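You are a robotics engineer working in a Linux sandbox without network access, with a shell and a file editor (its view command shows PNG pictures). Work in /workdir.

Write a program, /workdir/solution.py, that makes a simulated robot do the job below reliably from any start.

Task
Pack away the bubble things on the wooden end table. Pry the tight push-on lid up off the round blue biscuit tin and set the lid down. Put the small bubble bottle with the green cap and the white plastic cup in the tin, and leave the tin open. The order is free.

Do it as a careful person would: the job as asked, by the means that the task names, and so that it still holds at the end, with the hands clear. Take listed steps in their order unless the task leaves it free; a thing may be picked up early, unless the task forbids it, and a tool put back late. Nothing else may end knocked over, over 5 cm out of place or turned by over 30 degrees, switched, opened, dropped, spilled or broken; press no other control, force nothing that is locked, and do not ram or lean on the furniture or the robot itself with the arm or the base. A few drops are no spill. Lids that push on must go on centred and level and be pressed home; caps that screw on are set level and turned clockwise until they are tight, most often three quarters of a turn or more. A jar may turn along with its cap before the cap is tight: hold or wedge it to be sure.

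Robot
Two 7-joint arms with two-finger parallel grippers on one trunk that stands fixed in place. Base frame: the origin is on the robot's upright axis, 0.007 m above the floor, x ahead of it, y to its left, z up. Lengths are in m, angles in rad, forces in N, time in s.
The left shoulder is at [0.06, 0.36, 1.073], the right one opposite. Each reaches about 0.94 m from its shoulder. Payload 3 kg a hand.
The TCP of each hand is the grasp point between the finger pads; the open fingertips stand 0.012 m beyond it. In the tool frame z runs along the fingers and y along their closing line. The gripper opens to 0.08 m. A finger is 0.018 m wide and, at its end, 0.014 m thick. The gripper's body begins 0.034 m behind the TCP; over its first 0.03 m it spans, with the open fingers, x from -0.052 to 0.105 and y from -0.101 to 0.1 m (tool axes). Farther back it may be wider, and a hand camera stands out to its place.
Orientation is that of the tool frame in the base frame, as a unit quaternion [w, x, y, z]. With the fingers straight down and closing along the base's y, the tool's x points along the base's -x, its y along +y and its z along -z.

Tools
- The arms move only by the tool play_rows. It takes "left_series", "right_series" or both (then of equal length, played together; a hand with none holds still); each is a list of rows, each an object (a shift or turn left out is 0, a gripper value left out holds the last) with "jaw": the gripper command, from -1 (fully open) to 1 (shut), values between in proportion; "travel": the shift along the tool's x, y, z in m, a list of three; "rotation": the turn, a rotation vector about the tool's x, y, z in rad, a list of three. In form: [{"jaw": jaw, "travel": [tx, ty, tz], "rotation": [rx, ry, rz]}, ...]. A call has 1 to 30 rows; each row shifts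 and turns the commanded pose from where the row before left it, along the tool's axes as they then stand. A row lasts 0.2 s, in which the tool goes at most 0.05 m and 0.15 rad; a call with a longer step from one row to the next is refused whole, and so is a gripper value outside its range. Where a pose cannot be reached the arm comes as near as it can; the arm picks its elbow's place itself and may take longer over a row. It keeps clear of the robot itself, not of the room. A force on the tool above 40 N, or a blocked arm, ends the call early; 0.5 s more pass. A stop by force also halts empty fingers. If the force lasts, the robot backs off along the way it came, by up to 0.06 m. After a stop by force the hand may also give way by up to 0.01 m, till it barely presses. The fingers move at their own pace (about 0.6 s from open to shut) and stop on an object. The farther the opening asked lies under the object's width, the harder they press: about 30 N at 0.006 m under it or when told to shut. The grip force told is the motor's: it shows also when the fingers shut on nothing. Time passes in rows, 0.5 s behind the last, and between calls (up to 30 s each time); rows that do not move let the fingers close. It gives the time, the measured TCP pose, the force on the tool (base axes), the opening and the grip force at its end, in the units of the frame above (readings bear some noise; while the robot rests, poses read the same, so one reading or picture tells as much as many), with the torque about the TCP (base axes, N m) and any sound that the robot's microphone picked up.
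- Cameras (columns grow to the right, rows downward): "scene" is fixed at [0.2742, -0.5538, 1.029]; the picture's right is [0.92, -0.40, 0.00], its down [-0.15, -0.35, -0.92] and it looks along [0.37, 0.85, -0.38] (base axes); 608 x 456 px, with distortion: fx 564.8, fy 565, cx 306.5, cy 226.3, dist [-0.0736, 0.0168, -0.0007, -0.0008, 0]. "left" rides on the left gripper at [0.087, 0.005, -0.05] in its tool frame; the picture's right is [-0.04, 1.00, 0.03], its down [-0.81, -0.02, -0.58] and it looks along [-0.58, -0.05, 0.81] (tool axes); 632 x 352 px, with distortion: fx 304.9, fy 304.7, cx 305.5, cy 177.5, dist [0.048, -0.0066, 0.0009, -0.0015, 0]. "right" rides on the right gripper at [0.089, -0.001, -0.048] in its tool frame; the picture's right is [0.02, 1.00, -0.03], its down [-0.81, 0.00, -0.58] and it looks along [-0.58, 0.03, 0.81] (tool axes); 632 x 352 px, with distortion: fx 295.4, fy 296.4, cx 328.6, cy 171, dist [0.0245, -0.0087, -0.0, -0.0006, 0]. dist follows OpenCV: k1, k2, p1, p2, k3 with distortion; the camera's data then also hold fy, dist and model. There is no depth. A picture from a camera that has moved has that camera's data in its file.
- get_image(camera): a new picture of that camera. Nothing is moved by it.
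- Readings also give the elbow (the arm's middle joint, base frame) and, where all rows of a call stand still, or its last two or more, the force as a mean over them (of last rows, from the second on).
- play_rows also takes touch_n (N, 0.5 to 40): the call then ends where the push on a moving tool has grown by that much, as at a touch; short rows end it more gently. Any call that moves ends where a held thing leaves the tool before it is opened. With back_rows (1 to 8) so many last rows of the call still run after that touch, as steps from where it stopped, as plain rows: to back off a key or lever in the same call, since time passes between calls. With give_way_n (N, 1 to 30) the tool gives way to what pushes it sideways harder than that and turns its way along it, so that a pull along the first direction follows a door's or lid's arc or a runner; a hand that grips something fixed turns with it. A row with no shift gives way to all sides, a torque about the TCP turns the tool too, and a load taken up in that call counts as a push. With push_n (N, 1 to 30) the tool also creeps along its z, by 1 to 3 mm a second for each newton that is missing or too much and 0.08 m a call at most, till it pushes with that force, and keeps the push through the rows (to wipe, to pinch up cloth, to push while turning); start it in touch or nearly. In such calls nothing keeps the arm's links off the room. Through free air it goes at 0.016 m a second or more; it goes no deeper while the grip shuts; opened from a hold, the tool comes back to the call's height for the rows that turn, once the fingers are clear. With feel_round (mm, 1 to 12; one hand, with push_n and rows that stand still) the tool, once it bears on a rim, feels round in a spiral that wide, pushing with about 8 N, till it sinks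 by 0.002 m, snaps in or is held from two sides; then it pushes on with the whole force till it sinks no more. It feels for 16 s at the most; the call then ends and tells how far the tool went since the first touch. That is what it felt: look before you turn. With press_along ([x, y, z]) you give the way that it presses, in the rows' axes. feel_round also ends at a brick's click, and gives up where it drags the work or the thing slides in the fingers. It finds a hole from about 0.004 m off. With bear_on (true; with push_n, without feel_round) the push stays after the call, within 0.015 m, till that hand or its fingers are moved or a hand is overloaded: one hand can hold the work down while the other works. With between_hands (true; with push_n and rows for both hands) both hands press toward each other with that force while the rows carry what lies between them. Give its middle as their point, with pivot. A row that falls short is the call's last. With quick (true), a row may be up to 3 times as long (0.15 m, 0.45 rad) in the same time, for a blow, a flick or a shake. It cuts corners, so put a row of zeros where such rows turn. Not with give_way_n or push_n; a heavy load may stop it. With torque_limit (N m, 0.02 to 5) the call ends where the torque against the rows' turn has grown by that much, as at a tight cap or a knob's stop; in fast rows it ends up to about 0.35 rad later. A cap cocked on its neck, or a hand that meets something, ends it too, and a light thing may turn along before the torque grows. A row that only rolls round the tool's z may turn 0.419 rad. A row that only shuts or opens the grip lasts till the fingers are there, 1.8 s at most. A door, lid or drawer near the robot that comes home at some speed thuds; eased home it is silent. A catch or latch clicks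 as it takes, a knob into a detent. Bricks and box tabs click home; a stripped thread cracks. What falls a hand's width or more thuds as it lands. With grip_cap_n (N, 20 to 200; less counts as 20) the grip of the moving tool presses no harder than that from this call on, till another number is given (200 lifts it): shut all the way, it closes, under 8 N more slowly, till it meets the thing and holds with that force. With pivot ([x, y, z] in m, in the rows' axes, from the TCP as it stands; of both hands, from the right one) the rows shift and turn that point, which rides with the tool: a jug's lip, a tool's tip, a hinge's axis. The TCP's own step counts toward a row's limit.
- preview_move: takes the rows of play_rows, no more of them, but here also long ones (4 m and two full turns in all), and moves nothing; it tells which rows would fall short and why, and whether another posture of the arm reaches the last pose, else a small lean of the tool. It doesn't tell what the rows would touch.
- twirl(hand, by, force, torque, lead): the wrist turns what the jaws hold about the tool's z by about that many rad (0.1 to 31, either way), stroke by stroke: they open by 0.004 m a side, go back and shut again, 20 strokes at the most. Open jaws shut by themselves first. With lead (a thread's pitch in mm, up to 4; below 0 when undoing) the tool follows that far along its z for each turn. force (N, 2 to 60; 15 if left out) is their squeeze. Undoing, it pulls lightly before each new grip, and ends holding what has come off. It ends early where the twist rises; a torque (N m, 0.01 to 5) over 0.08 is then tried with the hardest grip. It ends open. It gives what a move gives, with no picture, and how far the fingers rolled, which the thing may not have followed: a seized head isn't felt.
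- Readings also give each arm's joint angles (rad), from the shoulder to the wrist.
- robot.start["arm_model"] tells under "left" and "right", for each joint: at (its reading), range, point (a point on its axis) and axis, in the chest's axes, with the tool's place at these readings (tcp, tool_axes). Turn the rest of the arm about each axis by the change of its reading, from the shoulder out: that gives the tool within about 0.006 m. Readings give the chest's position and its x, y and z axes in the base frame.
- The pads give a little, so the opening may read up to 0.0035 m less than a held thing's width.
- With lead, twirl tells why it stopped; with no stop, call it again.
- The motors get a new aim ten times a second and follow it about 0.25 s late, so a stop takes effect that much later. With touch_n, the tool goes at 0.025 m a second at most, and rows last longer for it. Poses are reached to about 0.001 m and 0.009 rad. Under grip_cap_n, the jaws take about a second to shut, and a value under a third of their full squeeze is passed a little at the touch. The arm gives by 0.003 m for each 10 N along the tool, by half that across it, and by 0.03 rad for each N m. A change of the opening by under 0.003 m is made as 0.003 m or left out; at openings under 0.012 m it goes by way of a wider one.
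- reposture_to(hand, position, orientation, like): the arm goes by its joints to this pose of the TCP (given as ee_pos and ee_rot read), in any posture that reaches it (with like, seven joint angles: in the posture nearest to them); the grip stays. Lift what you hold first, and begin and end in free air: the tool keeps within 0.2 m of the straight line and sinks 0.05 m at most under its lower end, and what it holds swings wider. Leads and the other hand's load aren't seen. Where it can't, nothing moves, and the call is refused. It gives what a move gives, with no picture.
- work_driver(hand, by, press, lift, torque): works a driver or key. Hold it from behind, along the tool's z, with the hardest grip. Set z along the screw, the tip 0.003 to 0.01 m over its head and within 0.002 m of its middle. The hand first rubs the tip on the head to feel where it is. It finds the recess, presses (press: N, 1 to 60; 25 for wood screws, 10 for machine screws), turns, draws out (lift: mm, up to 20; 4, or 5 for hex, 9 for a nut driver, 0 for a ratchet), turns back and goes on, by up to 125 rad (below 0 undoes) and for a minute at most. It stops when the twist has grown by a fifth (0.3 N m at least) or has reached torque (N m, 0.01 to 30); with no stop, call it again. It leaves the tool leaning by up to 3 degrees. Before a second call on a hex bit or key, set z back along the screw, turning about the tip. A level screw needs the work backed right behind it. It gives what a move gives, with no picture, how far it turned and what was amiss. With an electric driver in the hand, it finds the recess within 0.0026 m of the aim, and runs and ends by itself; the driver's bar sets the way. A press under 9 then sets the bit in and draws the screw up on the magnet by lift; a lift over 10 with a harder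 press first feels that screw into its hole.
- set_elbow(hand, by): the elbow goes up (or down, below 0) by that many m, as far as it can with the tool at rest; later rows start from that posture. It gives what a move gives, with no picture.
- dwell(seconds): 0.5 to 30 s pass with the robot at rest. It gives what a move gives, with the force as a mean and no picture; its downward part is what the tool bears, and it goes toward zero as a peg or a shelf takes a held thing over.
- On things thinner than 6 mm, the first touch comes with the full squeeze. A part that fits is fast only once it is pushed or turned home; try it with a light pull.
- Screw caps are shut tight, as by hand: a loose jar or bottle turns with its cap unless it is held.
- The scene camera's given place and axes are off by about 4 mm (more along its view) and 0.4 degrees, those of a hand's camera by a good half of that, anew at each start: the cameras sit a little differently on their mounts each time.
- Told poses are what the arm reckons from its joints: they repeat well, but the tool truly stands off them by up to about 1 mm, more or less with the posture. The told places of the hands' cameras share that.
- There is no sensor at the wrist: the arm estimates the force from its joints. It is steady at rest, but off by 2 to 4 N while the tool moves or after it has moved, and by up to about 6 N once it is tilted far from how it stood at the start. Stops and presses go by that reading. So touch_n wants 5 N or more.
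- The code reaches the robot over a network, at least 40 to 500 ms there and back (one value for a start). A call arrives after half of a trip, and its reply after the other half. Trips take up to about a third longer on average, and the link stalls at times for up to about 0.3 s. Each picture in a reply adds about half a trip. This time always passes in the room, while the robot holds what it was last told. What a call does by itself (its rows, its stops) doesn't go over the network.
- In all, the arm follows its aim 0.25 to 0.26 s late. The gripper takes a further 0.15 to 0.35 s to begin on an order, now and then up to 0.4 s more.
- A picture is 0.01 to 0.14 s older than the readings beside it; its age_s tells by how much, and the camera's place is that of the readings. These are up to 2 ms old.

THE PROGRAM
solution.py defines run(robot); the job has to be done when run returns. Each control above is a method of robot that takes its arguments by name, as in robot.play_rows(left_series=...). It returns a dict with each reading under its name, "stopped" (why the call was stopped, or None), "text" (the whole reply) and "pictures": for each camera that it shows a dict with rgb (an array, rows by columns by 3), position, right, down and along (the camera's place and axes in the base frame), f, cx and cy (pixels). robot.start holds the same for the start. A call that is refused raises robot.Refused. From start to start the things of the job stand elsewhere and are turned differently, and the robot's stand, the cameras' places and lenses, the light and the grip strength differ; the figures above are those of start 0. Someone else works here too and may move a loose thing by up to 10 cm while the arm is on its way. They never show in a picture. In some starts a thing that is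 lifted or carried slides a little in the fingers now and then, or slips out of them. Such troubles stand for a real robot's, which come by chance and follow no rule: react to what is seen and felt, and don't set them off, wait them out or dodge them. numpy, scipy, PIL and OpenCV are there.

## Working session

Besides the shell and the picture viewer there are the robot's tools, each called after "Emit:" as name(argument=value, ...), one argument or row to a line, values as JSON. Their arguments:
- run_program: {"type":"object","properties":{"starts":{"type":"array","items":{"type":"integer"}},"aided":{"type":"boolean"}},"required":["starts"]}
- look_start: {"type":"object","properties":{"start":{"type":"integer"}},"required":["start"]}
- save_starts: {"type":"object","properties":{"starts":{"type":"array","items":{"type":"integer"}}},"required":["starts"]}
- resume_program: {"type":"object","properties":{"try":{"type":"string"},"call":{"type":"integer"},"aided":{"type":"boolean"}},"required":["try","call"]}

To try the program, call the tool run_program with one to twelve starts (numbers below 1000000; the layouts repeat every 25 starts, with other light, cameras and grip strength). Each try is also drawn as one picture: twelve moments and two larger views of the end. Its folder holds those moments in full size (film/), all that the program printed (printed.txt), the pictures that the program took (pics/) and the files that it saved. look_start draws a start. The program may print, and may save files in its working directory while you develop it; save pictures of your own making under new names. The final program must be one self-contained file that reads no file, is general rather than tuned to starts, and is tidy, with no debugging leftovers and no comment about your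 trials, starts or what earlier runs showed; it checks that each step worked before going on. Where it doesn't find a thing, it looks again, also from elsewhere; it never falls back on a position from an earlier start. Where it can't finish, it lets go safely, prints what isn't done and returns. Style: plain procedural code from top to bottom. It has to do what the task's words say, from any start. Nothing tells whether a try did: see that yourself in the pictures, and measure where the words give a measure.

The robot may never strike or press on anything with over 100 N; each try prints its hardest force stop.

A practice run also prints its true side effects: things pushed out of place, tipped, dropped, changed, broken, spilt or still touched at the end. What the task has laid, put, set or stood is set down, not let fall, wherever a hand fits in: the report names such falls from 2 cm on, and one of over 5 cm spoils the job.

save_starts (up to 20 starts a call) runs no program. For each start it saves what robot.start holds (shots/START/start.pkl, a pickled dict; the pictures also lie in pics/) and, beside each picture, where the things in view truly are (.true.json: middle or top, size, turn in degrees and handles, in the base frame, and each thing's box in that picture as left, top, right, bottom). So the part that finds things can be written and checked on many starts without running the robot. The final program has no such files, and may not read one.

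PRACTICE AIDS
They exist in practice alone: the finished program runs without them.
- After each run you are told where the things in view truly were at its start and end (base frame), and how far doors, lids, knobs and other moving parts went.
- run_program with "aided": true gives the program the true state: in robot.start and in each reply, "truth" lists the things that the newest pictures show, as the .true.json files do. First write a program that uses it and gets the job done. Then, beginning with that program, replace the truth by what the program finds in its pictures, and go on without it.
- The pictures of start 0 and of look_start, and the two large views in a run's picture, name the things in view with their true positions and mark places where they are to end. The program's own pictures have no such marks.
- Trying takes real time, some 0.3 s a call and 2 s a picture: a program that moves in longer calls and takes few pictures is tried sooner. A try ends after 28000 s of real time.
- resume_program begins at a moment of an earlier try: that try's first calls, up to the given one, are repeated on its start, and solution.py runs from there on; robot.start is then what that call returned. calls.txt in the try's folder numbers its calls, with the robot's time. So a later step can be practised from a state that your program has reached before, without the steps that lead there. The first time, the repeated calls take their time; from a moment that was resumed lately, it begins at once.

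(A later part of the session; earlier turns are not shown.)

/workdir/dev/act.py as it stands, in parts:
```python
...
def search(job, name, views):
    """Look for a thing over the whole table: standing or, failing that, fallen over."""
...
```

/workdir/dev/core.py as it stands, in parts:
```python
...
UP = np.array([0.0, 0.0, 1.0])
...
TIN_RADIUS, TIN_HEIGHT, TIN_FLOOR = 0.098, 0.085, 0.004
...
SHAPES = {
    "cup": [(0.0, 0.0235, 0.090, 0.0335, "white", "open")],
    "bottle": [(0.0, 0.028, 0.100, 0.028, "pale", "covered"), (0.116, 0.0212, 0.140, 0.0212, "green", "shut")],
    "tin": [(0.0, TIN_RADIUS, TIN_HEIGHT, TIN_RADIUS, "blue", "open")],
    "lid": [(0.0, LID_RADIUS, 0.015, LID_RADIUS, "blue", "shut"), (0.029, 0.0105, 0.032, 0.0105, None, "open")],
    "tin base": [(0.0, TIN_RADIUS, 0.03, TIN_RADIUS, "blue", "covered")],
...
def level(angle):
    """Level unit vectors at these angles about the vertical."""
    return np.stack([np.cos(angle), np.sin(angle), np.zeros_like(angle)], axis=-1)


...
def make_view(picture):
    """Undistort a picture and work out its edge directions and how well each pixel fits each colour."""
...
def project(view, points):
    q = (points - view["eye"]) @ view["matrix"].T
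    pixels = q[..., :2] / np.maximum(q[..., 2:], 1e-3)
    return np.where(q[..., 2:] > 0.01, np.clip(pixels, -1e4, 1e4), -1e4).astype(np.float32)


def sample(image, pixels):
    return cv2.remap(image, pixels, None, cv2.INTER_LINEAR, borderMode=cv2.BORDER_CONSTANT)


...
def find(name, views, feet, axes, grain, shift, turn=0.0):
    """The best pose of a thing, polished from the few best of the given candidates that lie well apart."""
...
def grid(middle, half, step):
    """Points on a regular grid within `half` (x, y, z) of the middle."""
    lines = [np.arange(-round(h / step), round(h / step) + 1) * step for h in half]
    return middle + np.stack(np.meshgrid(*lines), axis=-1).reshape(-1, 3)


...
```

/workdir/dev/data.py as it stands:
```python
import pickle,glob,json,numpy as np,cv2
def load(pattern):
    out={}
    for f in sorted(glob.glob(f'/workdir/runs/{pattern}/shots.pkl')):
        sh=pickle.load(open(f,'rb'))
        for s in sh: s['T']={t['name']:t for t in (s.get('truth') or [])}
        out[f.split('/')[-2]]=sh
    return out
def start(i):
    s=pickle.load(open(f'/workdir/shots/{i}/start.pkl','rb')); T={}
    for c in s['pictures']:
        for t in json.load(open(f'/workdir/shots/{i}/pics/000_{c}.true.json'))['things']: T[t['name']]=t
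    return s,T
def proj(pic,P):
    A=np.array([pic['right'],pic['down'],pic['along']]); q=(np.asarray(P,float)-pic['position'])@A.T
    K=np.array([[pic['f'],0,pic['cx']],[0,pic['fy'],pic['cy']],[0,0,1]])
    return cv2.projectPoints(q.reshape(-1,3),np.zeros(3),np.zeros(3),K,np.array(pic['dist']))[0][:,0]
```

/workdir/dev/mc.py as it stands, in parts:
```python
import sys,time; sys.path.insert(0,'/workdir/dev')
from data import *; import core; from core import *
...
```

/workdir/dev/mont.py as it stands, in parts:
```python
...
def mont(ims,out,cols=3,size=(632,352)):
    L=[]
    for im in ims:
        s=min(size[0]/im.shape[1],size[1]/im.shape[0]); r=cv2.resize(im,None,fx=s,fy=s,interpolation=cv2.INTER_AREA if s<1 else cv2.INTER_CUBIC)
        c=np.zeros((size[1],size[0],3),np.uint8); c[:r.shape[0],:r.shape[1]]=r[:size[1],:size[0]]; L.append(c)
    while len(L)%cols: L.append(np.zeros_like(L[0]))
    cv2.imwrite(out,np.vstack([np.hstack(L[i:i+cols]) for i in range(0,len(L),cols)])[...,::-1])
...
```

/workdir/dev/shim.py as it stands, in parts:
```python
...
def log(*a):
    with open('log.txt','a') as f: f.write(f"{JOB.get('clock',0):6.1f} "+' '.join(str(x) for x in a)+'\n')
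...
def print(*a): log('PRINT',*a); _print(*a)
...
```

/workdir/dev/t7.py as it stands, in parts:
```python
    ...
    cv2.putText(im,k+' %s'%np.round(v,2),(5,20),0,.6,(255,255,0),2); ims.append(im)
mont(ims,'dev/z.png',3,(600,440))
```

Emit:
run_program(
  starts=[100,101,102,103,104,105,106,108,109,118,124,10],
  aided=true,
)

```text
start 100: the program ran to its end; ended at 119 s after 89 calls; force stops 0; side effects: none; picture: runs/010_start100/film.png
truly, at the start (base frame, m): biscuit tin middle [0.641, 0.21, 0.565], turned -40.0 degrees; bubble bottle middle [0.579, 0.061, 0.591], turned -77.0 degrees; plastic cup middle [0.65, -0.053, 0.568], turned -81.0 degrees; bubble bottle cap middle [0.579, 0.061, 0.651], turned -77.0 degrees; lid middle [0.641, 0.21, 0.611], turned -40.0 degrees
truly, at the end (base frame, m): biscuit tin middle [0.641, 0.209, 0.565], turned -40.0 degrees; bubble bottle middle [0.594, 0.223, 0.595], turned -57.0 degrees; plastic cup middle [0.68, 0.192, 0.572], turned 0.0 degrees; bubble bottle cap middle [0.594, 0.223, 0.655], turned -57.0 degrees
Set the lid down on the table.
Set the cup down in the tin.
Set the bottle down in the tin.
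Done: the lid lies on the table, and the cup and the bottle stand in the open tin.

start 101: the program ran to its end; ended at 150 s after 91 calls; force stops 0; side effects: none; picture: runs/010_start101/film.png
truly, at the start (base frame, m): biscuit tin middle [0.618, 0.15, 0.581], turned -49.0 degrees; bubble bottle middle [0.69, -0.025, 0.607], turned -136.0 degrees; plastic cup middle [0.636, -0.137, 0.584], turned -59.0 degrees; lid middle [0.618, 0.15, 0.627], turned -49.0 degrees; bubble bottle cap middle [0.69, -0.025, 0.667], turned -136.0 degrees
truly, at the end (base frame, m): biscuit tin middle [0.618, 0.151, 0.581], turned -49.0 degrees; bubble bottle middle [0.574, 0.134, 0.611], turned -126.0 degrees; plastic cup middle [0.658, 0.136, 0.588], turned -9.0 degrees; bubble bottle cap middle [0.574, 0.134, 0.671], turned -126.0 degrees
Set the lid down on the table.
Set the cup down in the tin.
Set the bottle down in the tin.
Done: the lid lies on the table, and the cup and the bottle stand in the open tin.

start 102: the program ran to its end; ended at 128 s after 96 calls; force stops 0; side effects: none; picture: runs/010_start102/film.png
truly, at the start (base frame, m): biscuit tin middle [0.604, 0.137, 0.575], turned -44.0 degrees; bubble bottle middle [0.554, -0.023, 0.6], turned 172.0 degrees; plastic cup middle [0.645, -0.119, 0.578], turned -94.0 degrees; bubble bottle cap middle [0.554, -0.023, 0.66], turned 172.0 degrees; lid middle [0.604, 0.137, 0.62], turned -44.0 degrees; end table middle [0.644, 0.107, 0.267], turned -37.0 degrees
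truly, at the end (base frame, m): biscuit tin middle [0.604, 0.137, 0.575], turned -44.0 degrees; bubble bottle middle [0.559, 0.151, 0.604], turned -168.0 degrees; plastic cup middle [0.64, 0.123, 0.582], turned -114.0 degrees; bubble bottle cap middle [0.559, 0.151, 0.664], turned -168.0 degrees; lid middle [0.409, 0.038, 0.549], turned -65.0 degrees
Set the lid down on the table.
Set the cup down in the tin.
Set the bottle down in the tin.
Done: the lid lies on the table, and the cup and the bottle stand in the open tin.

start 103: the program ran to its end; ended at 119 s after 91 calls; force stops 0; side effects: none; picture: runs/010_start103/film.png
truly, at the start (base frame, m): biscuit tin middle [0.575, 0.191, 0.569], turned -41.0 degrees; bubble bottle middle [0.784, 0.047, 0.595], turned 103.0 degrees; plastic cup middle [0.634, -0.075, 0.572], turned -145.0 degrees; lid middle [0.575, 0.191, 0.615], turned -41.0 degrees; bubble bottle cap middle [0.784, 0.047, 0.655], turned 103.0 degrees
truly, at the end (base frame, m): biscuit tin middle [0.575, 0.19, 0.569], turned -41.0 degrees; bubble bottle middle [0.531, 0.208, 0.599], turned 103.0 degrees; plastic cup middle [0.612, 0.175, 0.576], turned -124.0 degrees; bubble bottle cap middle [0.531, 0.208, 0.659], turned 103.0 degrees
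truly, parts that move: recliner sofa door side release lever turns from 0 (shut) to 35 (open) degrees: -0 at the start, -0 to -0 on the way, -0 at the end
Set the lid down on the table.
Set the cup down in the tin.
Set the bottle down in the tin.
Done: the lid lies on the table, and the cup and the bottle stand in the open tin.

start 104: the program ran to its end; ended at 100 s after 90 calls; force stops 0; side effects: none; picture: runs/010_start104/film.png
truly, at the start (base frame, m): biscuit tin middle [0.615, 0.166, 0.565], turned -47.0 degrees; bubble bottle middle [0.66, 0.006, 0.591], turned -106.0 degrees; plastic cup middle [0.585, -0.028, 0.568], turned 50.0 degrees; bubble bottle cap middle [0.66, 0.006, 0.651], turned -106.0 degrees; lid middle [0.615, 0.166, 0.611], turned -47.0 degrees
truly, at the end (base frame, m): biscuit tin middle [0.615, 0.167, 0.565], turned -46.0 degrees; bubble bottle middle [0.66, 0.15, 0.595], turned -96.0 degrees; plastic cup middle [0.581, 0.182, 0.572], turned 9.0 degrees; bubble bottle cap middle [0.66, 0.15, 0.655], turned -96.0 degrees; lid middle [0.417, 0.092, 0.54], turned -66.0 degrees
Set the lid down on the table.
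Set the cup down in the tin.
Set the bottle down in the tin.
Done: the lid lies on the table, and the cup and the bottle stand in the open tin.

start 105: the program ran to its end; ended at 161 s after 122 calls; force stops 0; side effects: none; picture: runs/010_start105/film.png
truly, at the start (base frame, m): biscuit tin middle [0.619, 0.095, 0.582], turned -45.0 degrees; bubble bottle middle [0.666, -0.078, 0.608], turned 72.0 degrees; plastic cup middle [0.677, -0.231, 0.585], turned -161.0 degrees; bubble bottle cap middle [0.666, -0.078, 0.668], turned 72.0 degrees; lid middle [0.619, 0.095, 0.628], turned -45.0 degrees
truly, at the end (base frame, m): biscuit tin middle [0.619, 0.094, 0.582], turned -45.0 degrees; bubble bottle middle [0.664, 0.11, 0.612], turned 91.0 degrees; plastic cup middle [0.589, 0.07, 0.589], turned -81.0 degrees; bubble bottle cap middle [0.664, 0.11, 0.672], turned 91.0 degrees; lid middle [0.428, 0.002, 0.557], turned -56.0 degrees
Set the lid down on the table.
Set the cup down in the tin.
The bottle has slipped out of the fingers; looking for it.
Set the bottle down in the tin.
Done: the lid lies on the table, and the cup and the bottle stand in the open tin.

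start 106: the program ran to its end; ended at 140 s after 110 calls; force stops 0; side effects: none; picture: runs/010_start106/film.png
truly, at the start (base frame, m): biscuit tin middle [0.569, 0.172, 0.572], turned -42.0 degrees; bubble bottle middle [0.789, 0.063, 0.598], turned -165.0 degrees; plastic cup middle [0.5, -0.072, 0.575], turned 80.0 degrees; lid middle [0.569, 0.172, 0.618], turned -42.0 degrees; bubble bottle cap middle [0.789, 0.063, 0.658], turned -165.0 degrees
truly, at the end (base frame, m): biscuit tin middle [0.57, 0.173, 0.572], turned -42.0 degrees; bubble bottle middle [0.527, 0.189, 0.602], turned -166.0 degrees; plastic cup middle [0.609, 0.159, 0.579], turned 160.0 degrees; bubble bottle cap middle [0.527, 0.189, 0.662], turned -166.0 degrees
truly, parts that move: recliner sofa door side release lever turns from 0 (shut) to 35 (open) degrees: -0 at the start, -0 to -0 on the way, -0 at the end
Set the lid down on the table.
Set the cup down in the tin.
The bottle has slipped out of the fingers; looking for it.
Set the bottle down in the tin.
Done: the lid lies on the table, and the cup and the bottle stand in the open tin.

start 108: the program ran to its end; ended at 125 s after 106 calls; force stops 0; side effects: none; picture: runs/010_start108/film.png
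truly, at the start (base frame, m): biscuit tin middle [0.58, 0.114, 0.572], turned -45.0 degrees; bubble bottle middle [0.698, 0.017, 0.597], turned 161.0 degrees; plastic cup middle [0.701, -0.118, 0.575], turned 31.0 degrees; lid middle [0.58, 0.114, 0.617], turned -45.0 degrees; bubble bottle cap middle [0.698, 0.017, 0.657], turned 161.0 degrees
truly, at the end (base frame, m): biscuit tin middle [0.58, 0.114, 0.572], turned -45.0 degrees; bubble bottle middle [0.627, 0.113, 0.601], turned 171.0 degrees; plastic cup middle [0.549, 0.086, 0.579], turned -20.0 degrees; bubble bottle cap middle [0.627, 0.113, 0.661], turned 171.0 degrees; lid middle [0.546, -0.1, 0.546], turned -55.0 degrees
Set the lid down on the table.
The cup isn't where it was seen; looking again.
Set the cup down in the tin.
Set the bottle down in the tin.
Done: the lid lies on the table, and the cup and the bottle stand in the open tin.

start 109: the program ran to its end; ended at 149 s after 95 calls; force stops 0; side effects: none; picture: runs/010_start109/film.png
truly, at the start (base frame, m): biscuit tin middle [0.535, -0.349, 0.566], turned -90.0 degrees; bubble bottle middle [0.7, -0.509, 0.592], turned -100.0 degrees; plastic cup middle [0.578, -0.506, 0.569], turned -138.0 degrees; lid middle [0.535, -0.349, 0.612], turned -90.0 degrees; bubble bottle cap middle [0.7, -0.509, 0.652], turned -100.0 degrees
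truly, at the end (base frame, m): biscuit tin middle [0.534, -0.348, 0.566], turned -90.0 degrees; bubble bottle middle [0.582, -0.362, 0.596], turned -89.0 degrees; plastic cup middle [0.497, -0.347, 0.573], turned -107.0 degrees; bubble bottle cap middle [0.582, -0.362, 0.656], turned -89.0 degrees; lid middle [0.42, -0.538, 0.54], turned -118.0 degrees
truly, parts that move: recliner sofa door side release lever turns from 0 (shut) to 35 (open) degrees: -0 at the start, -0 to -0 on the way, -0 at the end
Set the lid down on the table.
Set the cup down in the tin.
Set the bottle down in the tin.
Done: the lid lies on the table, and the cup and the bottle stand in the open tin.

start 118: the program ran to its end; ended at 123 s after 92 calls; force stops 0; side effects: none; picture: runs/010_start118/film.png
truly, at the start (base frame, m): biscuit tin middle [0.64, 0.17, 0.567], turned -41.0 degrees; bubble bottle middle [0.684, -0.036, 0.592], turned 130.0 degrees; plastic cup middle [0.615, -0.114, 0.57], turned 50.0 degrees; bubble bottle cap middle [0.684, -0.036, 0.652], turned 130.0 degrees; lid middle [0.64, 0.17, 0.612], turned -41.0 degrees; end table middle [0.681, 0.142, 0.259], turned -34.0 degrees
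truly, at the end (base frame, m): biscuit tin middle [0.641, 0.172, 0.567], turned -41.0 degrees; bubble bottle middle [0.598, 0.188, 0.596], turned 140.0 degrees; plastic cup middle [0.68, 0.16, 0.574], turned 120.0 degrees; bubble bottle cap middle [0.598, 0.188, 0.656], turned 140.0 degrees; lid middle [0.457, 0.068, 0.541], turned -51.0 degrees
Set the lid down on the table.
Set the cup down in the tin.
Set the bottle down in the tin.
Done: the lid lies on the table, and the cup and the bottle stand in the open tin.

start 124: the program ran to its end; ended at 112 s after 95 calls; force stops 0; side effects: none; picture: runs/010_start124/film.png
truly, at the start (base frame, m): biscuit tin middle [0.619, 0.048, 0.572], turned -50.0 degrees; bubble bottle middle [0.592, -0.206, 0.598], turned -146.0 degrees; plastic cup middle [0.763, -0.039, 0.575], turned -33.0 degrees; bubble bottle cap middle [0.592, -0.206, 0.658], turned -146.0 degrees; lid middle [0.619, 0.048, 0.618], turned -50.0 degrees
truly, at the end (base frame, m): biscuit tin middle [0.621, 0.052, 0.572], turned -50.0 degrees; bubble bottle middle [0.663, 0.068, 0.602], turned -106.0 degrees; plastic cup middle [0.588, 0.029, 0.579], turned -12.0 degrees; bubble bottle cap middle [0.663, 0.068, 0.662], turned -106.0 degrees; lid middle [0.418, -0.016, 0.547], turned -70.0 degrees
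Set the lid down on the table.
Set the cup down in the tin.
Set the bottle down in the tin.
Done: the lid lies on the table, and the cup and the bottle stand in the open tin.

start 10: the program ran to its end; ended at 124 s after 97 calls; force stops 0; side effects: none; picture: runs/010_start10/film.png
truly, at the start (base frame, m): biscuit tin middle [0.635, 0.137, 0.566], turned -50.0 degrees; bubble bottle middle [0.719, -0.007, 0.592], turned 86.0 degrees; plastic cup middle [0.669, -0.154, 0.569], turned 29.0 degrees; bubble bottle cap middle [0.719, -0.007, 0.652], turned 86.0 degrees; lid middle [0.635, 0.137, 0.612], turned -50.0 degrees
truly, at the end (base frame, m): biscuit tin middle [0.635, 0.138, 0.566], turned -50.0 degrees; bubble bottle middle [0.683, 0.156, 0.596], turned 96.0 degrees; plastic cup middle [0.603, 0.112, 0.573], turned 49.0 degrees; bubble bottle cap middle [0.683, 0.156, 0.656], turned 96.0 degrees
Set the lid down on the table.
Set the cup down in the tin.
Set the bottle down in the tin.
Done: the lid lies on the table, and the cup and the bottle stand in the open tin.
```

```bash
cd /workdir && for s in 105 106; do echo == $s; sed -n '/Set the cup down/,$p' runs/010_start$s/log.txt | grep -v 'near 2\|search . tin\|search . lid' | cut -c1-230; done; cat > dev/stats.py <<'E'
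import sys,glob,re,numpy as np,collections
np.set_printoptions(precision=2,suppress=True,linewidth=200)
D=collections.defaultdict(list); odd=[]
for pat in sys.argv[1:]:
  for f in sorted(glob.glob(f'/workdir/runs/{pat}/log.txt')):
    k=f.split('/')[-2]; intin=set()
    for l in open(f):
        m=re.match(r'\s*[\d.]+ (search|near) (\d) (\w+) .*score ([-\d.]+) total ([-\d.]+) ERR \[(.*?)\] tilt (\d+)',l)
        if m:
            e=np.array(m[6].split(),float); key=(m[1],m[2] if m[1]=='near' else '',m[3],'placed' if m[3] in intin else '')
            D[key].append((float(m[4]),np.hypot(*e[:2]),abs(e[2])))
            if (float(m[4])>0.45 and np.linalg.norm(e)>10 and m[2]!='2') or (m[2]=='2' and float(m[4])>0.55 and np.linalg.norm(e)>12) or (m[1]=='search' and float(m[4])<0.45): odd.append(k+l[:170].rstrip())
        m=re.search(r'Set the (\w+) down',l)
        if m: intin.add(m[1])
        m=re.search(r'tinbase \[(.*?)\]',l)
        if m: a=np.array(m[1].split(),float); D['tinbase'].append((a[0]-a[1],a[0],a[1]))
        m=re.search(r'table \[.*?\] ([\d.]+)',l)
        if m and "['lid'" in l: D['table'].append((float(m[1]),0,0))
        m=re.search(r'short ([-\d.]+)$',l)
        if m and float(m[1])>0.005: odd.append(k+l.rstrip())
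        if 'preview' in l or 'shifted' in l or 'No hold' in l or 'Stopping' in l or 'Not done' in l: odd.append(k+l[:170].rstrip())
        m=re.search(r'grip .*true tilt (\d+)',l)
        if m and int(m[1])>4: odd.append(k+l.rstrip())
for k,v in sorted(D.items(),key=str):
    v=np.array(v); print(k,len(v),'score',np.percentile(v[:,0],[0,5,50]),'xy',np.percentile(v[:,1],[50,95,100]),'z',v[:,2].max())
print(*odd,sep='\n')
E
python3 dev/stats.py '010*'
```

```text
== 105
  83.3 PRINT Set the cup down in the tin.
  86.2 search 4 cup [0.583 0.069 0.545] ax [0. 0. 1.] score 0.50 total 1.40 ERR [-5.6 -1.3  0.7] tilt 0 0.5s
  86.2 search 4 bottle [ 0.663 -0.08   0.541] ax [0. 0. 1.] score 0.71 total 2.34 ERR [-3.1 -1.8  0.7] tilt 0 0.4s
  91.1 PLAN ['bottle'] ('bottle', True, 'left', np.float64(0.0), array([ 0.663, -0.08 ,  0.669, -0.698,  0.   ,  0.   ]), np.float64(0.02), array([ 0.66 ,  0.109,  0.673, -0.349,  0.   ,  0.   ]), np.float64(0.018)) table [0.654 0
  97.1 near 1 bottle [ 0.665 -0.078  0.541] ax [0. 0. 1.] score 0.69 total 0.69 ERR [-1.  -0.2  0.7] tilt 0
  98.3 near 1 bottle [ 0.664 -0.078  0.541] ax [0. 0. 1.] score 0.68 total 0.68 ERR [-1.6  0.3  0.7] tilt 0
 101.9 feel [ 0.664 -0.078  0.669 -0.698  0.     0.   ] short -0.0002
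 101.9 near 1 bottle [ 0.664 -0.078  0.541] ax [0. 0. 1.] score 0.50 total 0.50 ERR [-1.6 -0.2  0.7] tilt 0
 104.2   play left 1 1 [0.6655, -0.0782, 0.6687] w 0.0429 F [-0.3, 1.2, 0.5]  []
 106.0   play left 7 None [0.6648, -0.0782, 0.7444] w 0.0 F [-0.2, 0.2, -1.0] stopped in row 5 (left hand): the held thing left the tool; the commanded pose is now the  []
 107.5 PRINT The bottle has slipped out of the fingers; looking for it.
 108.9   play left 1 -1 [0.6648, -0.0783, 0.7444] w 0.0796 F [-0.9, 0.9, 0.0]  []
 113.3 search 4 cup [ 0.671 -0.083  0.541] ax [0. 0. 1.] score 0.28 total 1.08 ERR [  82.3 -152.7   -3.3] tilt 0 0.6s
 113.3 search 4 bottle [ 0.664 -0.078  0.541] ax [0. 0. 1.] score 0.72 total 2.41 ERR [-1.8 -0.7  0.7] tilt 0 0.4s
 118.5 search 5 cup [ 0.672 -0.083  0.541] ax [0. 0. 1.] score 0.30 total 1.39 ERR [  82.8 -153.1   -3.3] tilt 0 0.7s
 123.8 search 6 cup [0.585 0.068 0.545] ax [0. 0. 1.] score 0.58 total 1.79 ERR [-3.6 -1.6  0.7] tilt 0 0.8s
 123.8 PLAN ['bottle'] ('bottle', True, 'left', np.float64(0.0), array([ 0.664, -0.078,  0.669, -0.698,  0.   ,  0.   ]), np.float64(0.02), array([ 0.663,  0.11 ,  0.673, -0.349,  0.   ,  0.   ]), np.float64(0.018)) table [0.654 0
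 129.1 near 1 bottle [ 0.665 -0.077  0.541] ax [0. 0. 1.] score 0.68 total 0.68 ERR [-1.4  0.2  0.7] tilt 0
 130.3 near 1 bottle [ 0.665 -0.077  0.541] ax [0. 0. 1.] score 0.69 total 0.69 ERR [-1.5  0.2  0.7] tilt 0
 133.9 feel [ 0.665 -0.077  0.669 -0.698  0.     0.   ] short 0.0009
 133.9 near 1 bottle [ 0.665 -0.077  0.541] ax [0. 0. 1.] score 0.51 total 0.51 ERR [-1.2 -0.   0.7] tilt 0
 135.9   play left 1 1 [0.6649, -0.0767, 0.6694] w 0.0428 F [-0.5, 1.9, 0.4]  []
 140.4 grip bottle [0.128 0.   ] -> [0.128 0.   ] true tilt 1 rel [ 0.     0.    -0.061]
 147.5   play left 28 None [0.6633, 0.11, 0.6735] w 0.0428 F [-1.1, 1.0, -0.3] stopped in row 26 (left hand): the force on the tool changed by as much as was asked; the  []
 147.5 feel [ 0.663  0.11   0.673 -0.349  0.     0.   ] short 0.0008
 150.2   play left 1 -1 [0.6632, 0.11, 0.6735] w 0.0798 F [-0.8, 1.0, 0.4]  []
 152.0 PRINT Set the bottle down in the tin.
 155.2 search 4 cup [0.586 0.069 0.545] ax [0. 0. 1.] score 0.44 total 1.21 ERR [-3.4 -1.3  0.7] tilt 0 0.6s
 155.2 search 4 bottle [0.662 0.109 0.545] ax [0. 0. 1.] score 0.80 total 2.23 ERR [-2.3 -0.8  0.7] tilt 0 0.4s
 160.4 search 5 cup [0.588 0.068 0.545] ax [0. 0. 1.] score 0.47 total 1.62 ERR [-1.4 -2.1  0.7] tilt 0 0.7s
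 160.4 PLAN [] None table [0.654 0.054 0.541] 0.52 0.0s
 160.4 PRINT Done: the lid lies on the table, and the cup and the bottle stand in the open tin.
== 106
  75.0 PRINT Set the cup down in the tin.
  77.2 search 4 cup [0.608 0.16  0.535] ax [0. 0. 1.] score 0.59 total 1.95 ERR [-1.5  0.6  0.7] tilt 0 0.5s
  77.2 search 4 bottle [0.789 0.064 0.531] ax [0. 0. 1.] score 0.76 total 2.85 ERR [0.1 0.7 0.7] tilt 0 0.4s
  77.2 PLAN ['bottle'] ('bottle', True, 'left', np.float64(16.0), array([ 0.789,  0.064,  0.659, -0.349, -0.279,  0.   ]), np.float64(0.02), array([ 0.522,  0.19 ,  0.663, -0.349, -0.279,  0.   ]), np.float64(0.018)) table [0.611 
  84.0 near 1 bottle [0.786 0.065 0.531] ax [0. 0. 1.] score 0.65 total 0.65 ERR [-3.2  1.5  0.7] tilt 0
  85.3 near 1 bottle [0.786 0.065 0.531] ax [0. 0. 1.] score 0.67 total 0.67 ERR [-2.8  1.7  0.7] tilt 0
  88.9 feel [ 0.786  0.065  0.659 -0.349 -0.279  0.   ] short 0.0003
  88.9 near 1 bottle [0.785 0.065 0.531] ax [0. 0. 1.] score 0.51 total 0.51 ERR [-4.5  2.1  0.7] tilt 0
  91.0   play left 1 1 [0.7868, 0.0655, 0.659] w 0.0429 F [1.0, -1.0, 1.3]  []
  92.7   play left 7 None [0.7868, 0.0655, 0.7391] w 0.0081 F [-0.2, -1.5, -0.7] stopped in row 5 (left hand): the held thing left the tool; the commanded pose is now the  []
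  94.2 PRINT The bottle has slipped out of the fingers; looking for it.
  95.7   play left 1 -1 [0.7871, 0.0654, 0.7395] w 0.0798 F [0.0, -1.3, -0.4]  []
 100.4 search 4 cup [0.609 0.16  0.535] ax [0. 0. 1.] score 0.52 total 1.33 ERR [-0.3  0.5  0.7] tilt 0 0.5s
 100.4 search 4 bottle [0.789 0.065 0.531] ax [0. 0. 1.] score 0.70 total 2.63 ERR [-1.1  0.2  0.7] tilt 0 0.4s
 100.4 PLAN ['bottle'] ('bottle', True, 'left', np.float64(16.0), array([ 0.789,  0.065,  0.659, -0.349, -0.279,  0.   ]), np.float64(0.02), array([ 0.523,  0.191,  0.663, -0.349, -0.279,  0.   ]), np.float64(0.018)) table [0.611 
 107.0 near 1 bottle [0.787 0.066 0.531] ax [0. 0. 1.] score 0.65 total 0.65 ERR [-3.   1.2  0.7] tilt 0
 108.3 near 1 bottle [0.787 0.066 0.531] ax [0. 0. 1.] score 0.67 total 0.67 ERR [-3.   0.8  0.7] tilt 0
 111.7 feel [ 0.787  0.066  0.659 -0.349 -0.279  0.   ] short -0.0004
 111.7 near 1 bottle [0.785 0.067 0.531] ax [0. 0. 1.] score 0.49 total 0.49 ERR [-5.2  2.   0.7] tilt 0
 114.0   play left 1 1 [0.7867, 0.0653, 0.6583] w 0.0429 F [-0.2, 0.2, 0.5]  []
 119.5 grip bottle [0.128 0.279] -> [0.128 0.279] true tilt 0 rel [ 0.002 -0.001 -0.06 ]
 126.5   play left 28 None [0.5243, 0.1905, 0.6626] w 0.0429 F [0.3, 0.9, -0.8] stopped in row 26 (left hand): the force on the tool changed by as much as was asked; the  []
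 126.5 feel [ 0.523  0.191  0.663 -0.349 -0.279  0.   ] short -0.0001
 129.3   play left 1 -1 [0.5243, 0.1901, 0.6626] w 0.0798 F [-0.1, 1.2, 1.1]  []
 131.0 PRINT Set the bottle down in the tin.
 133.9 search 4 cup [0.61  0.159 0.535] ax [0. 0. 1.] score 0.44 total 1.42 ERR [ 0.7 -0.5  0.7] tilt 0 0.6s
 133.9 search 4 bottle [0.524 0.19  0.535] ax [0. 0. 1.] score 0.74 total 2.45 ERR [-2.6  0.8  0.7] tilt 0 0.4s
 139.3 search 5 cup [0.609 0.158 0.535] ax [0. 0. 1.] score 0.57 total 2.01 ERR [ 0.1 -0.7  0.7] tilt 0 0.7s
 139.3 PLAN [] None table [0.611 0.14  0.531] 0.75 0.0s
 139.3 PRINT Done: the lid lies on the table, and the cup and the bottle stand in the open tin.
table 12 score [0.48 0.49 0.57] xy [0. 0. 0.] z 0.0
tinbase 12 score [-0.12 -0.09  0.14] xy [1.23 1.63 1.66] z 1.251
('near', '1', 'bottle', '') 42 score [0.46 0.5  0.7 ] xy [1.62 3.91 5.57] z 2.0
('near', '1', 'cup', '') 37 score [0.55 0.63 0.84] xy [2.3  4.33 9.54] z 2.0
('near', '1', 'lid', '') 26 score [0.47 0.49 0.69] xy [ 2.18  9.27 12.22] z 7.6
('near', '2', 'bottle', '') 24 score [0.13 0.36 0.67] xy [ 4.53  7.43 60.84] z 2.0
('near', '2', 'cup', '') 12 score [0.39 0.57 0.86] xy [2.84 5.23 5.33] z 2.0
('near', '2', 'cup', 'placed') 12 score [0.21 0.29 0.46] xy [ 3.31 33.36 67.16] z 2.0
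('near', '2', 'lid', 'placed') 24 score [0.35 0.42 0.72] xy [ 4.59  8.93 13.12] z 2.0
('near', '2', 'tin', '') 36 score [0.54 0.57 0.74] xy [3.58 7.56 8.79] z 2.5
('search', '', 'bottle', '') 39 score [0.58 0.64 0.75] xy [2.28 4.95 5.05] z 8.6
('search', '', 'bottle', 'placed') 12 score [0.68 0.69 0.78] xy [1.85 3.78 3.99] z 2.0
('search', '', 'cup', '') 25 score [0.73 0.79 0.89] xy [2.91 5.18 5.81] z 7.6
('search', '', 'cup', 'placed') 33 score [0.28 0.35 0.5 ] xy [  2.61 127.61 174.06] z 3.3
('search', '', 'lid', '') 12 score [0.79 0.81 0.88] xy [3.46 5.17 5.5 ] z 7.6
('search', '', 'lid', 'placed') 39 score [0.69 0.72 0.83] xy [2.5  4.86 5.19] z 2.0
('search', '', 'tin', '') 51 score [0.69 0.71 0.79] xy [2.09 4.49 5.84] z 8.1
010_start10 113.8 search 4 cup [0.6   0.112 0.528] ax [0. 0. 1.] score 0.43 total 1.60 ERR [-2.6 -0.2  0.3] tilt 0 0.5s
010_start10 118.5 search 5 cup [0.6   0.112 0.528] ax [0. 0. 1.] score 0.43 total 1.99 ERR [-2.5  0.1  0.3] tilt 0 0.7s
010_start102  15.8 near 1 lid [0.592 0.139 0.612] ax [0. 0. 1.] score 0.51 total 0.51 ERR [-12.1   1.7   7.6] tilt 0
010_start102  19.4 near 1 lid [0.595 0.138 0.612] ax [0. 0. 1.] score 0.51 total 0.51 ERR [-9.4  1.2  7.6] tilt 0
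010_start102  20.8 near 1 lid [0.596 0.14  0.612] ax [0. 0. 1.] score 0.51 total 0.51 ERR [-8.1  3.   7.6] tilt 0
010_start102 126.3 search 4 cup [0.58  0.2   0.537] ax [0. 0. 1.] score 0.60 total 1.63 ERR [-59.7  76.5   0.3] tilt 0 0.6s
010_start105 113.3 search 4 cup [ 0.671 -0.083  0.541] ax [0. 0. 1.] score 0.28 total 1.08 ERR [  82.3 -152.7   -3.3] tilt 0 0.6s
010_start105 118.5 search 5 cup [ 0.672 -0.083  0.541] ax [0. 0. 1.] score 0.30 total 1.39 ERR [  82.8 -153.1   -3.3] tilt 0 0.7s
010_start105 155.2 search 4 cup [0.586 0.069 0.545] ax [0. 0. 1.] score 0.44 total 1.21 ERR [-3.4 -1.3  0.7] tilt 0 0.6s
010_start106 133.9 search 4 cup [0.61  0.159 0.535] ax [0. 0. 1.] score 0.44 total 1.42 ERR [ 0.7 -0.5  0.7] tilt 0 0.6s
010_start109 141.3 search 4 cup [ 0.496 -0.344  0.528] ax [0. 0. 1.] score 0.38 total 0.97 ERR [-0.5  3.4 -0.1] tilt 0 0.6s
```

```bash
cd /workdir && cat > dev/t8.py <<'E'
import sys; sys.path.insert(0,'/workdir/dev')
from data import *; from mont import mont
ims=[]
for k,idx in(('010_start102',[-4,-3,-2,-1]),('010_start105',[-5,-4,-3,-2]),('010_start109',[-5,-4,-3,-2]),('010_start10',[-6,-5,-4,-3])):
    sh=load(k)[k]; T={}
    for s in sh: T.update(s['T'])
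    for i in idx:
        s=sh[i]; pic=s['pic']; c=np.array(T['biscuit tin']['centre']); u=proj(pic,[c])[0]; sc=(c-pic['position'])@pic['along']/pic['f']/0.0008
        M=np.array([[sc,0,200-sc*u[0]],[0,sc,170-sc*u[1]]]); im=cv2.warpAffine(pic['rgb'],M,(400,340),flags=cv2.INTER_CUBIC); cv2.putText(im,k[9:]+' '+s['cam']+' '+s['tag'],(5,20),0,.6,(255,255,0),2); ims.append(im)
mont(ims,'dev/z.png',4,(400,340))
E
python3 dev/t8.py
```

```text
(no output)
```

View /workdir/dev/z.png

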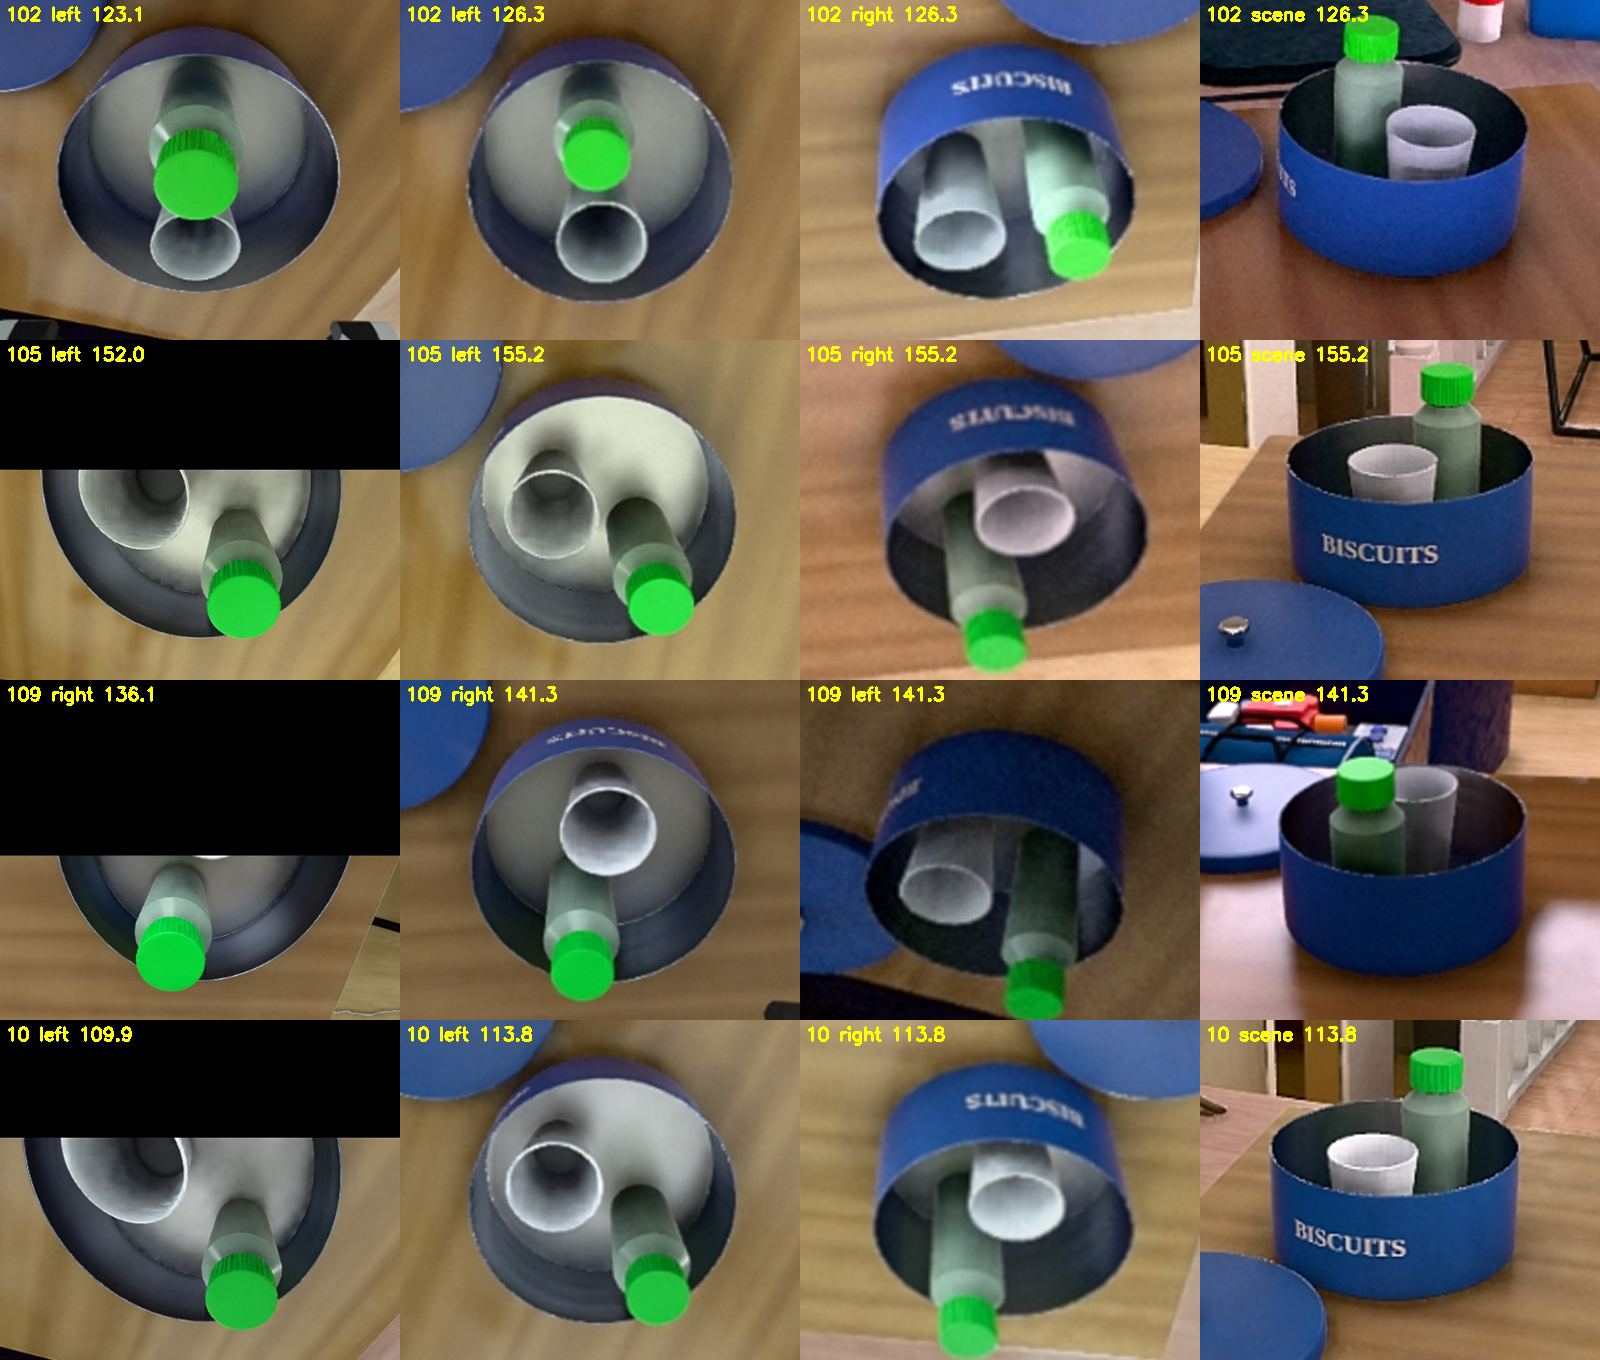

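```bash
cd /workdir && cat > dev/t9.py <<'E'
import sys; sys.path.insert(0,'/workdir/dev')
from data import *; import see; from see import *
np.set_printoptions(precision=2,suppress=True,linewidth=220)
SHAPES['cup rim']=[(0.088,0.0333,0.090,0.0335,'white','open')]
SHAPES['cup rim2']=[(0.088,0.0333,0.090,0.0335,None,'open'),(0.070,0.0313,0.0701,0.0313,'white','covered')]
def foot(T,n): t=T[n]; return np.array([*t['centre'][:2],t['foot_top_z'][0]])
for k,sh in {**load('009*'),**load('010*')}.items():
    T={}
    for s in sh: T.update(s['T']); s['A']=dict(T)
    o=f'{k[4:]:9}'
    # lid hover
    s=sh[6]; V=[make_view(s['pic'])]; c=foot(s['A'],'lid')
    for dz in(-.008,.008):
        f=find('lid',V,grid(c+[.002,.002,dz],(.12,.12,0),.005),UP,.006,.004); o+=f" lid {np.round(1000*(f['foot']-c),1)} {f['score']:.2f}"
    i=next(i for i in range(7,12) if sh[i]['cam']!=sh[6]['cam']); c=foot(sh[i]['A'],'biscuit tin'); b=[]
    for s in sh[i:i+2]:
        v=make_view(s['pic']); d=v['eye']-c; a=np.arctan2(d[1],d[0])+np.linspace(-.8,.8,15)
        for h in(0.02,-0.02): b.append(sample(v['colours']['blue'],project(v,c+TIN_RADIUS*level(a)+h*UP)[None]).mean())
    o+=f' blue {np.array(b)}'
    print(o); o='         '
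    # surveys
    for i in range(9,len(sh)-2):
        if sh[i+2]['cam']=='scene' and sh[i]['tag']==sh[i+2]['tag'] and sh[i]['cam']!=sh[i+1]['cam'] and sh[i]['state'][sh[i]['cam']+'_ee_pos'][2]>0.9:
            A=sh[i+2]['A']; V=[make_view(s['pic']) for s in sh[i:i+3]]; c=foot(A,'biscuit tin'); u=foot(A,'plastic cup')
            G=grid(c+[0,0,.004],(.36,.36,0),.008); r=np.linalg.norm(G[:,:2]-c[:2],axis=1)
            f=find('cup rim',V,G[r<0.065],UP,.01,(.004,.004,0)); g=find('cup',V,G[r>0.12]-[0,0,.004],UP,.01,(.005,.005,0))
            ins=np.linalg.norm((u-c)[:2])<.09; e=1000*np.linalg.norm(((f if ins else g)['foot']-u)[:2])
            o+=f" | {'IN ' if ins else 'out'} e{e:3.0f} rim {f['score']:.2f} {f['total']:.2f} full {g['score']:.2f} {g['total']:.2f}"
    print(o)
E
python3 dev/t9.py
```

```text
start0    lid [ 2.6 -0.6 -2.8] 0.73 lid [ 2.7 -0.6 -2.9] 0.73 blue [0.59 0.   0.6  0.  ]
          | out e  1 rim 0.41 0.78 full 0.84 2.31 | out e  1 rim 0.40 0.79 full 0.81 2.26 | out e  2 rim 0.33 0.82 full 0.81 2.25 | IN  e  2 rim 0.49 1.26 full 0.27 0.69
start7    lid [ 2.2 -0.3  0.6] 0.77 lid [ 2.2 -0.3  0.6] 0.77 blue [1. 0. 1. 0.]
          | out e  2 rim 0.36 0.79 full 0.77 1.78 | out e  4 rim 0.32 0.74 full 0.62 1.73 | IN  e  3 rim 0.72 1.72 full 0.26 0.59
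start10   lid [ 1.2  1.  -1.3] 0.76 lid [ 1.2  1.  -1.4] 0.76 blue [1. 0. 1. 0.]
          | out e  2 rim 0.37 0.88 full 0.91 2.54 | IN  e  4 rim 0.77 2.02 full 0.38 1.04 | IN  e  3 rim 0.77 2.25 full 0.27 0.58
start100  lid [ 2.5 -2.2 -2.5] 0.79 lid [ 2.5 -2.2 -2.5] 0.79 blue [0.6  0.   0.98 0.  ]
          | out e  5 rim 0.35 0.88 full 0.80 2.22 | IN  e  5 rim 0.83 2.37 full 0.34 0.87 | IN  e  5 rim 0.84 2.38 full 0.32 0.61
start101  lid [ 2.  -0.1 -3.6] 0.71 lid [ 1.7 -0.  -3.1] 0.71 blue [1.   0.   0.89 0.  ]
          | out e  1 rim 0.37 0.72 full 0.89 2.59 | IN  e  2 rim 0.83 2.37 full 0.35 0.92 | IN  e  2 rim 0.87 2.52 full 0.19 0.47
start102  lid [ 2.3 -2.9 -5.7] 0.79 lid [ 2.1 -2.8 -5.3] 0.79 blue [0.65 0.   0.88 0.  ]
          | out e  2 rim 0.36 0.87 full 0.79 2.21 | IN  e  1 rim 0.78 2.20 full 0.47 1.32 | IN  e  2 rim 0.78 2.24 full 0.29 0.60
start103  lid [ 2.2 -3.  -2.5] 0.66 lid [ 2.2 -3.  -2.3] 0.66 blue [0.99 0.   0.6  0.  ]
          | out e  3 rim 0.40 0.83 full 0.88 2.49 | IN  e  4 rim 0.76 2.20 full 0.39 1.01 | IN  e  4 rim 0.77 2.21 full 0.21 0.51
start104  lid [ 0.9 -0.4 -3.4] 0.75 lid [ 1.  -0.5 -3.5] 0.75 blue [1.   0.   0.74 0.  ]
          | out e  1 rim 0.34 0.90 full 0.94 2.69 | IN  e  1 rim 0.69 1.96 full 0.37 1.02 | IN  e  1 rim 0.68 1.81 full 0.28 0.62
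start105  lid [ 0.8 -1.6 -5. ] 0.65 lid [ 0.6 -1.4 -4.3] 0.65 blue [0.98 0.   0.96 0.  ]
          | out e  6 rim 0.32 0.92 full 0.81 1.73 | IN  e  3 rim 0.65 1.55 full 0.42 0.89 | IN  e  2 rim 0.61 1.46 full 0.53 1.00 | IN  e  2 rim 0.66 1.62 full 0.26 0.58
start106  lid [-0.4  1.  -2.6] 0.71 lid [-0.6  1.  -2.3] 0.71 blue [1.   0.   0.64 0.  ]
          | out e  2 rim 0.37 0.80 full 0.84 2.45 | IN  e  2 rim 0.67 1.83 full 0.39 1.07 | IN  e  2 rim 0.67 1.82 full 0.38 1.06 | IN  e  1 rim 0.71 1.89 full 0.26 0.56
start108  lid [-0.3 -1.3  0.2] 0.78 lid [-0.3 -1.3  0.2] 0.78 blue [1.   0.   0.64 0.  ]
          | out e  3 rim 0.30 0.69 full 0.89 2.63 | out e  3 rim 0.36 0.90 full 0.85 2.20 | IN  e  4 rim 0.79 2.00 full 0.40 1.02 | IN  e  5 rim 0.84 2.21 full 0.22 0.58
start109  lid [ 1.1 -0.5 -4.6] 0.68 lid [ 1.  -0.5 -4.6] 0.68 blue [0.11 0.   0.15 0.  ]
          | out e  1 rim 0.29 0.73 full 0.76 1.82 | IN  e  1 rim 0.77 1.72 full 0.33 0.86 | IN  e  0 rim 0.78 1.55 full 0.25 0.71
start118  lid [ 6.5 -0.6 -1.8] 0.73 lid [4.6 0.3 0.1] 0.72 blue [1.   0.   0.99 0.  ]
          | out e  5 rim 0.35 0.94 full 0.93 2.75 | IN  e  6 rim 0.82 2.33 full 0.45 1.25 | IN  e  6 rim 0.80 2.31 full 0.39 0.82
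start124  lid [ -6.7 -16.9  -6.6] 0.75 lid [ -5.8 -13.7  -4.5] 0.75 blue [0.07 0.04 0.13 0.12]
          | out e  4 rim 0.33 0.91 full 0.83 2.35 | IN  e  1 rim 0.73 2.03 full 0.51 1.31 | IN  e  1 rim 0.79 2.20 full 0.25 0.62
```

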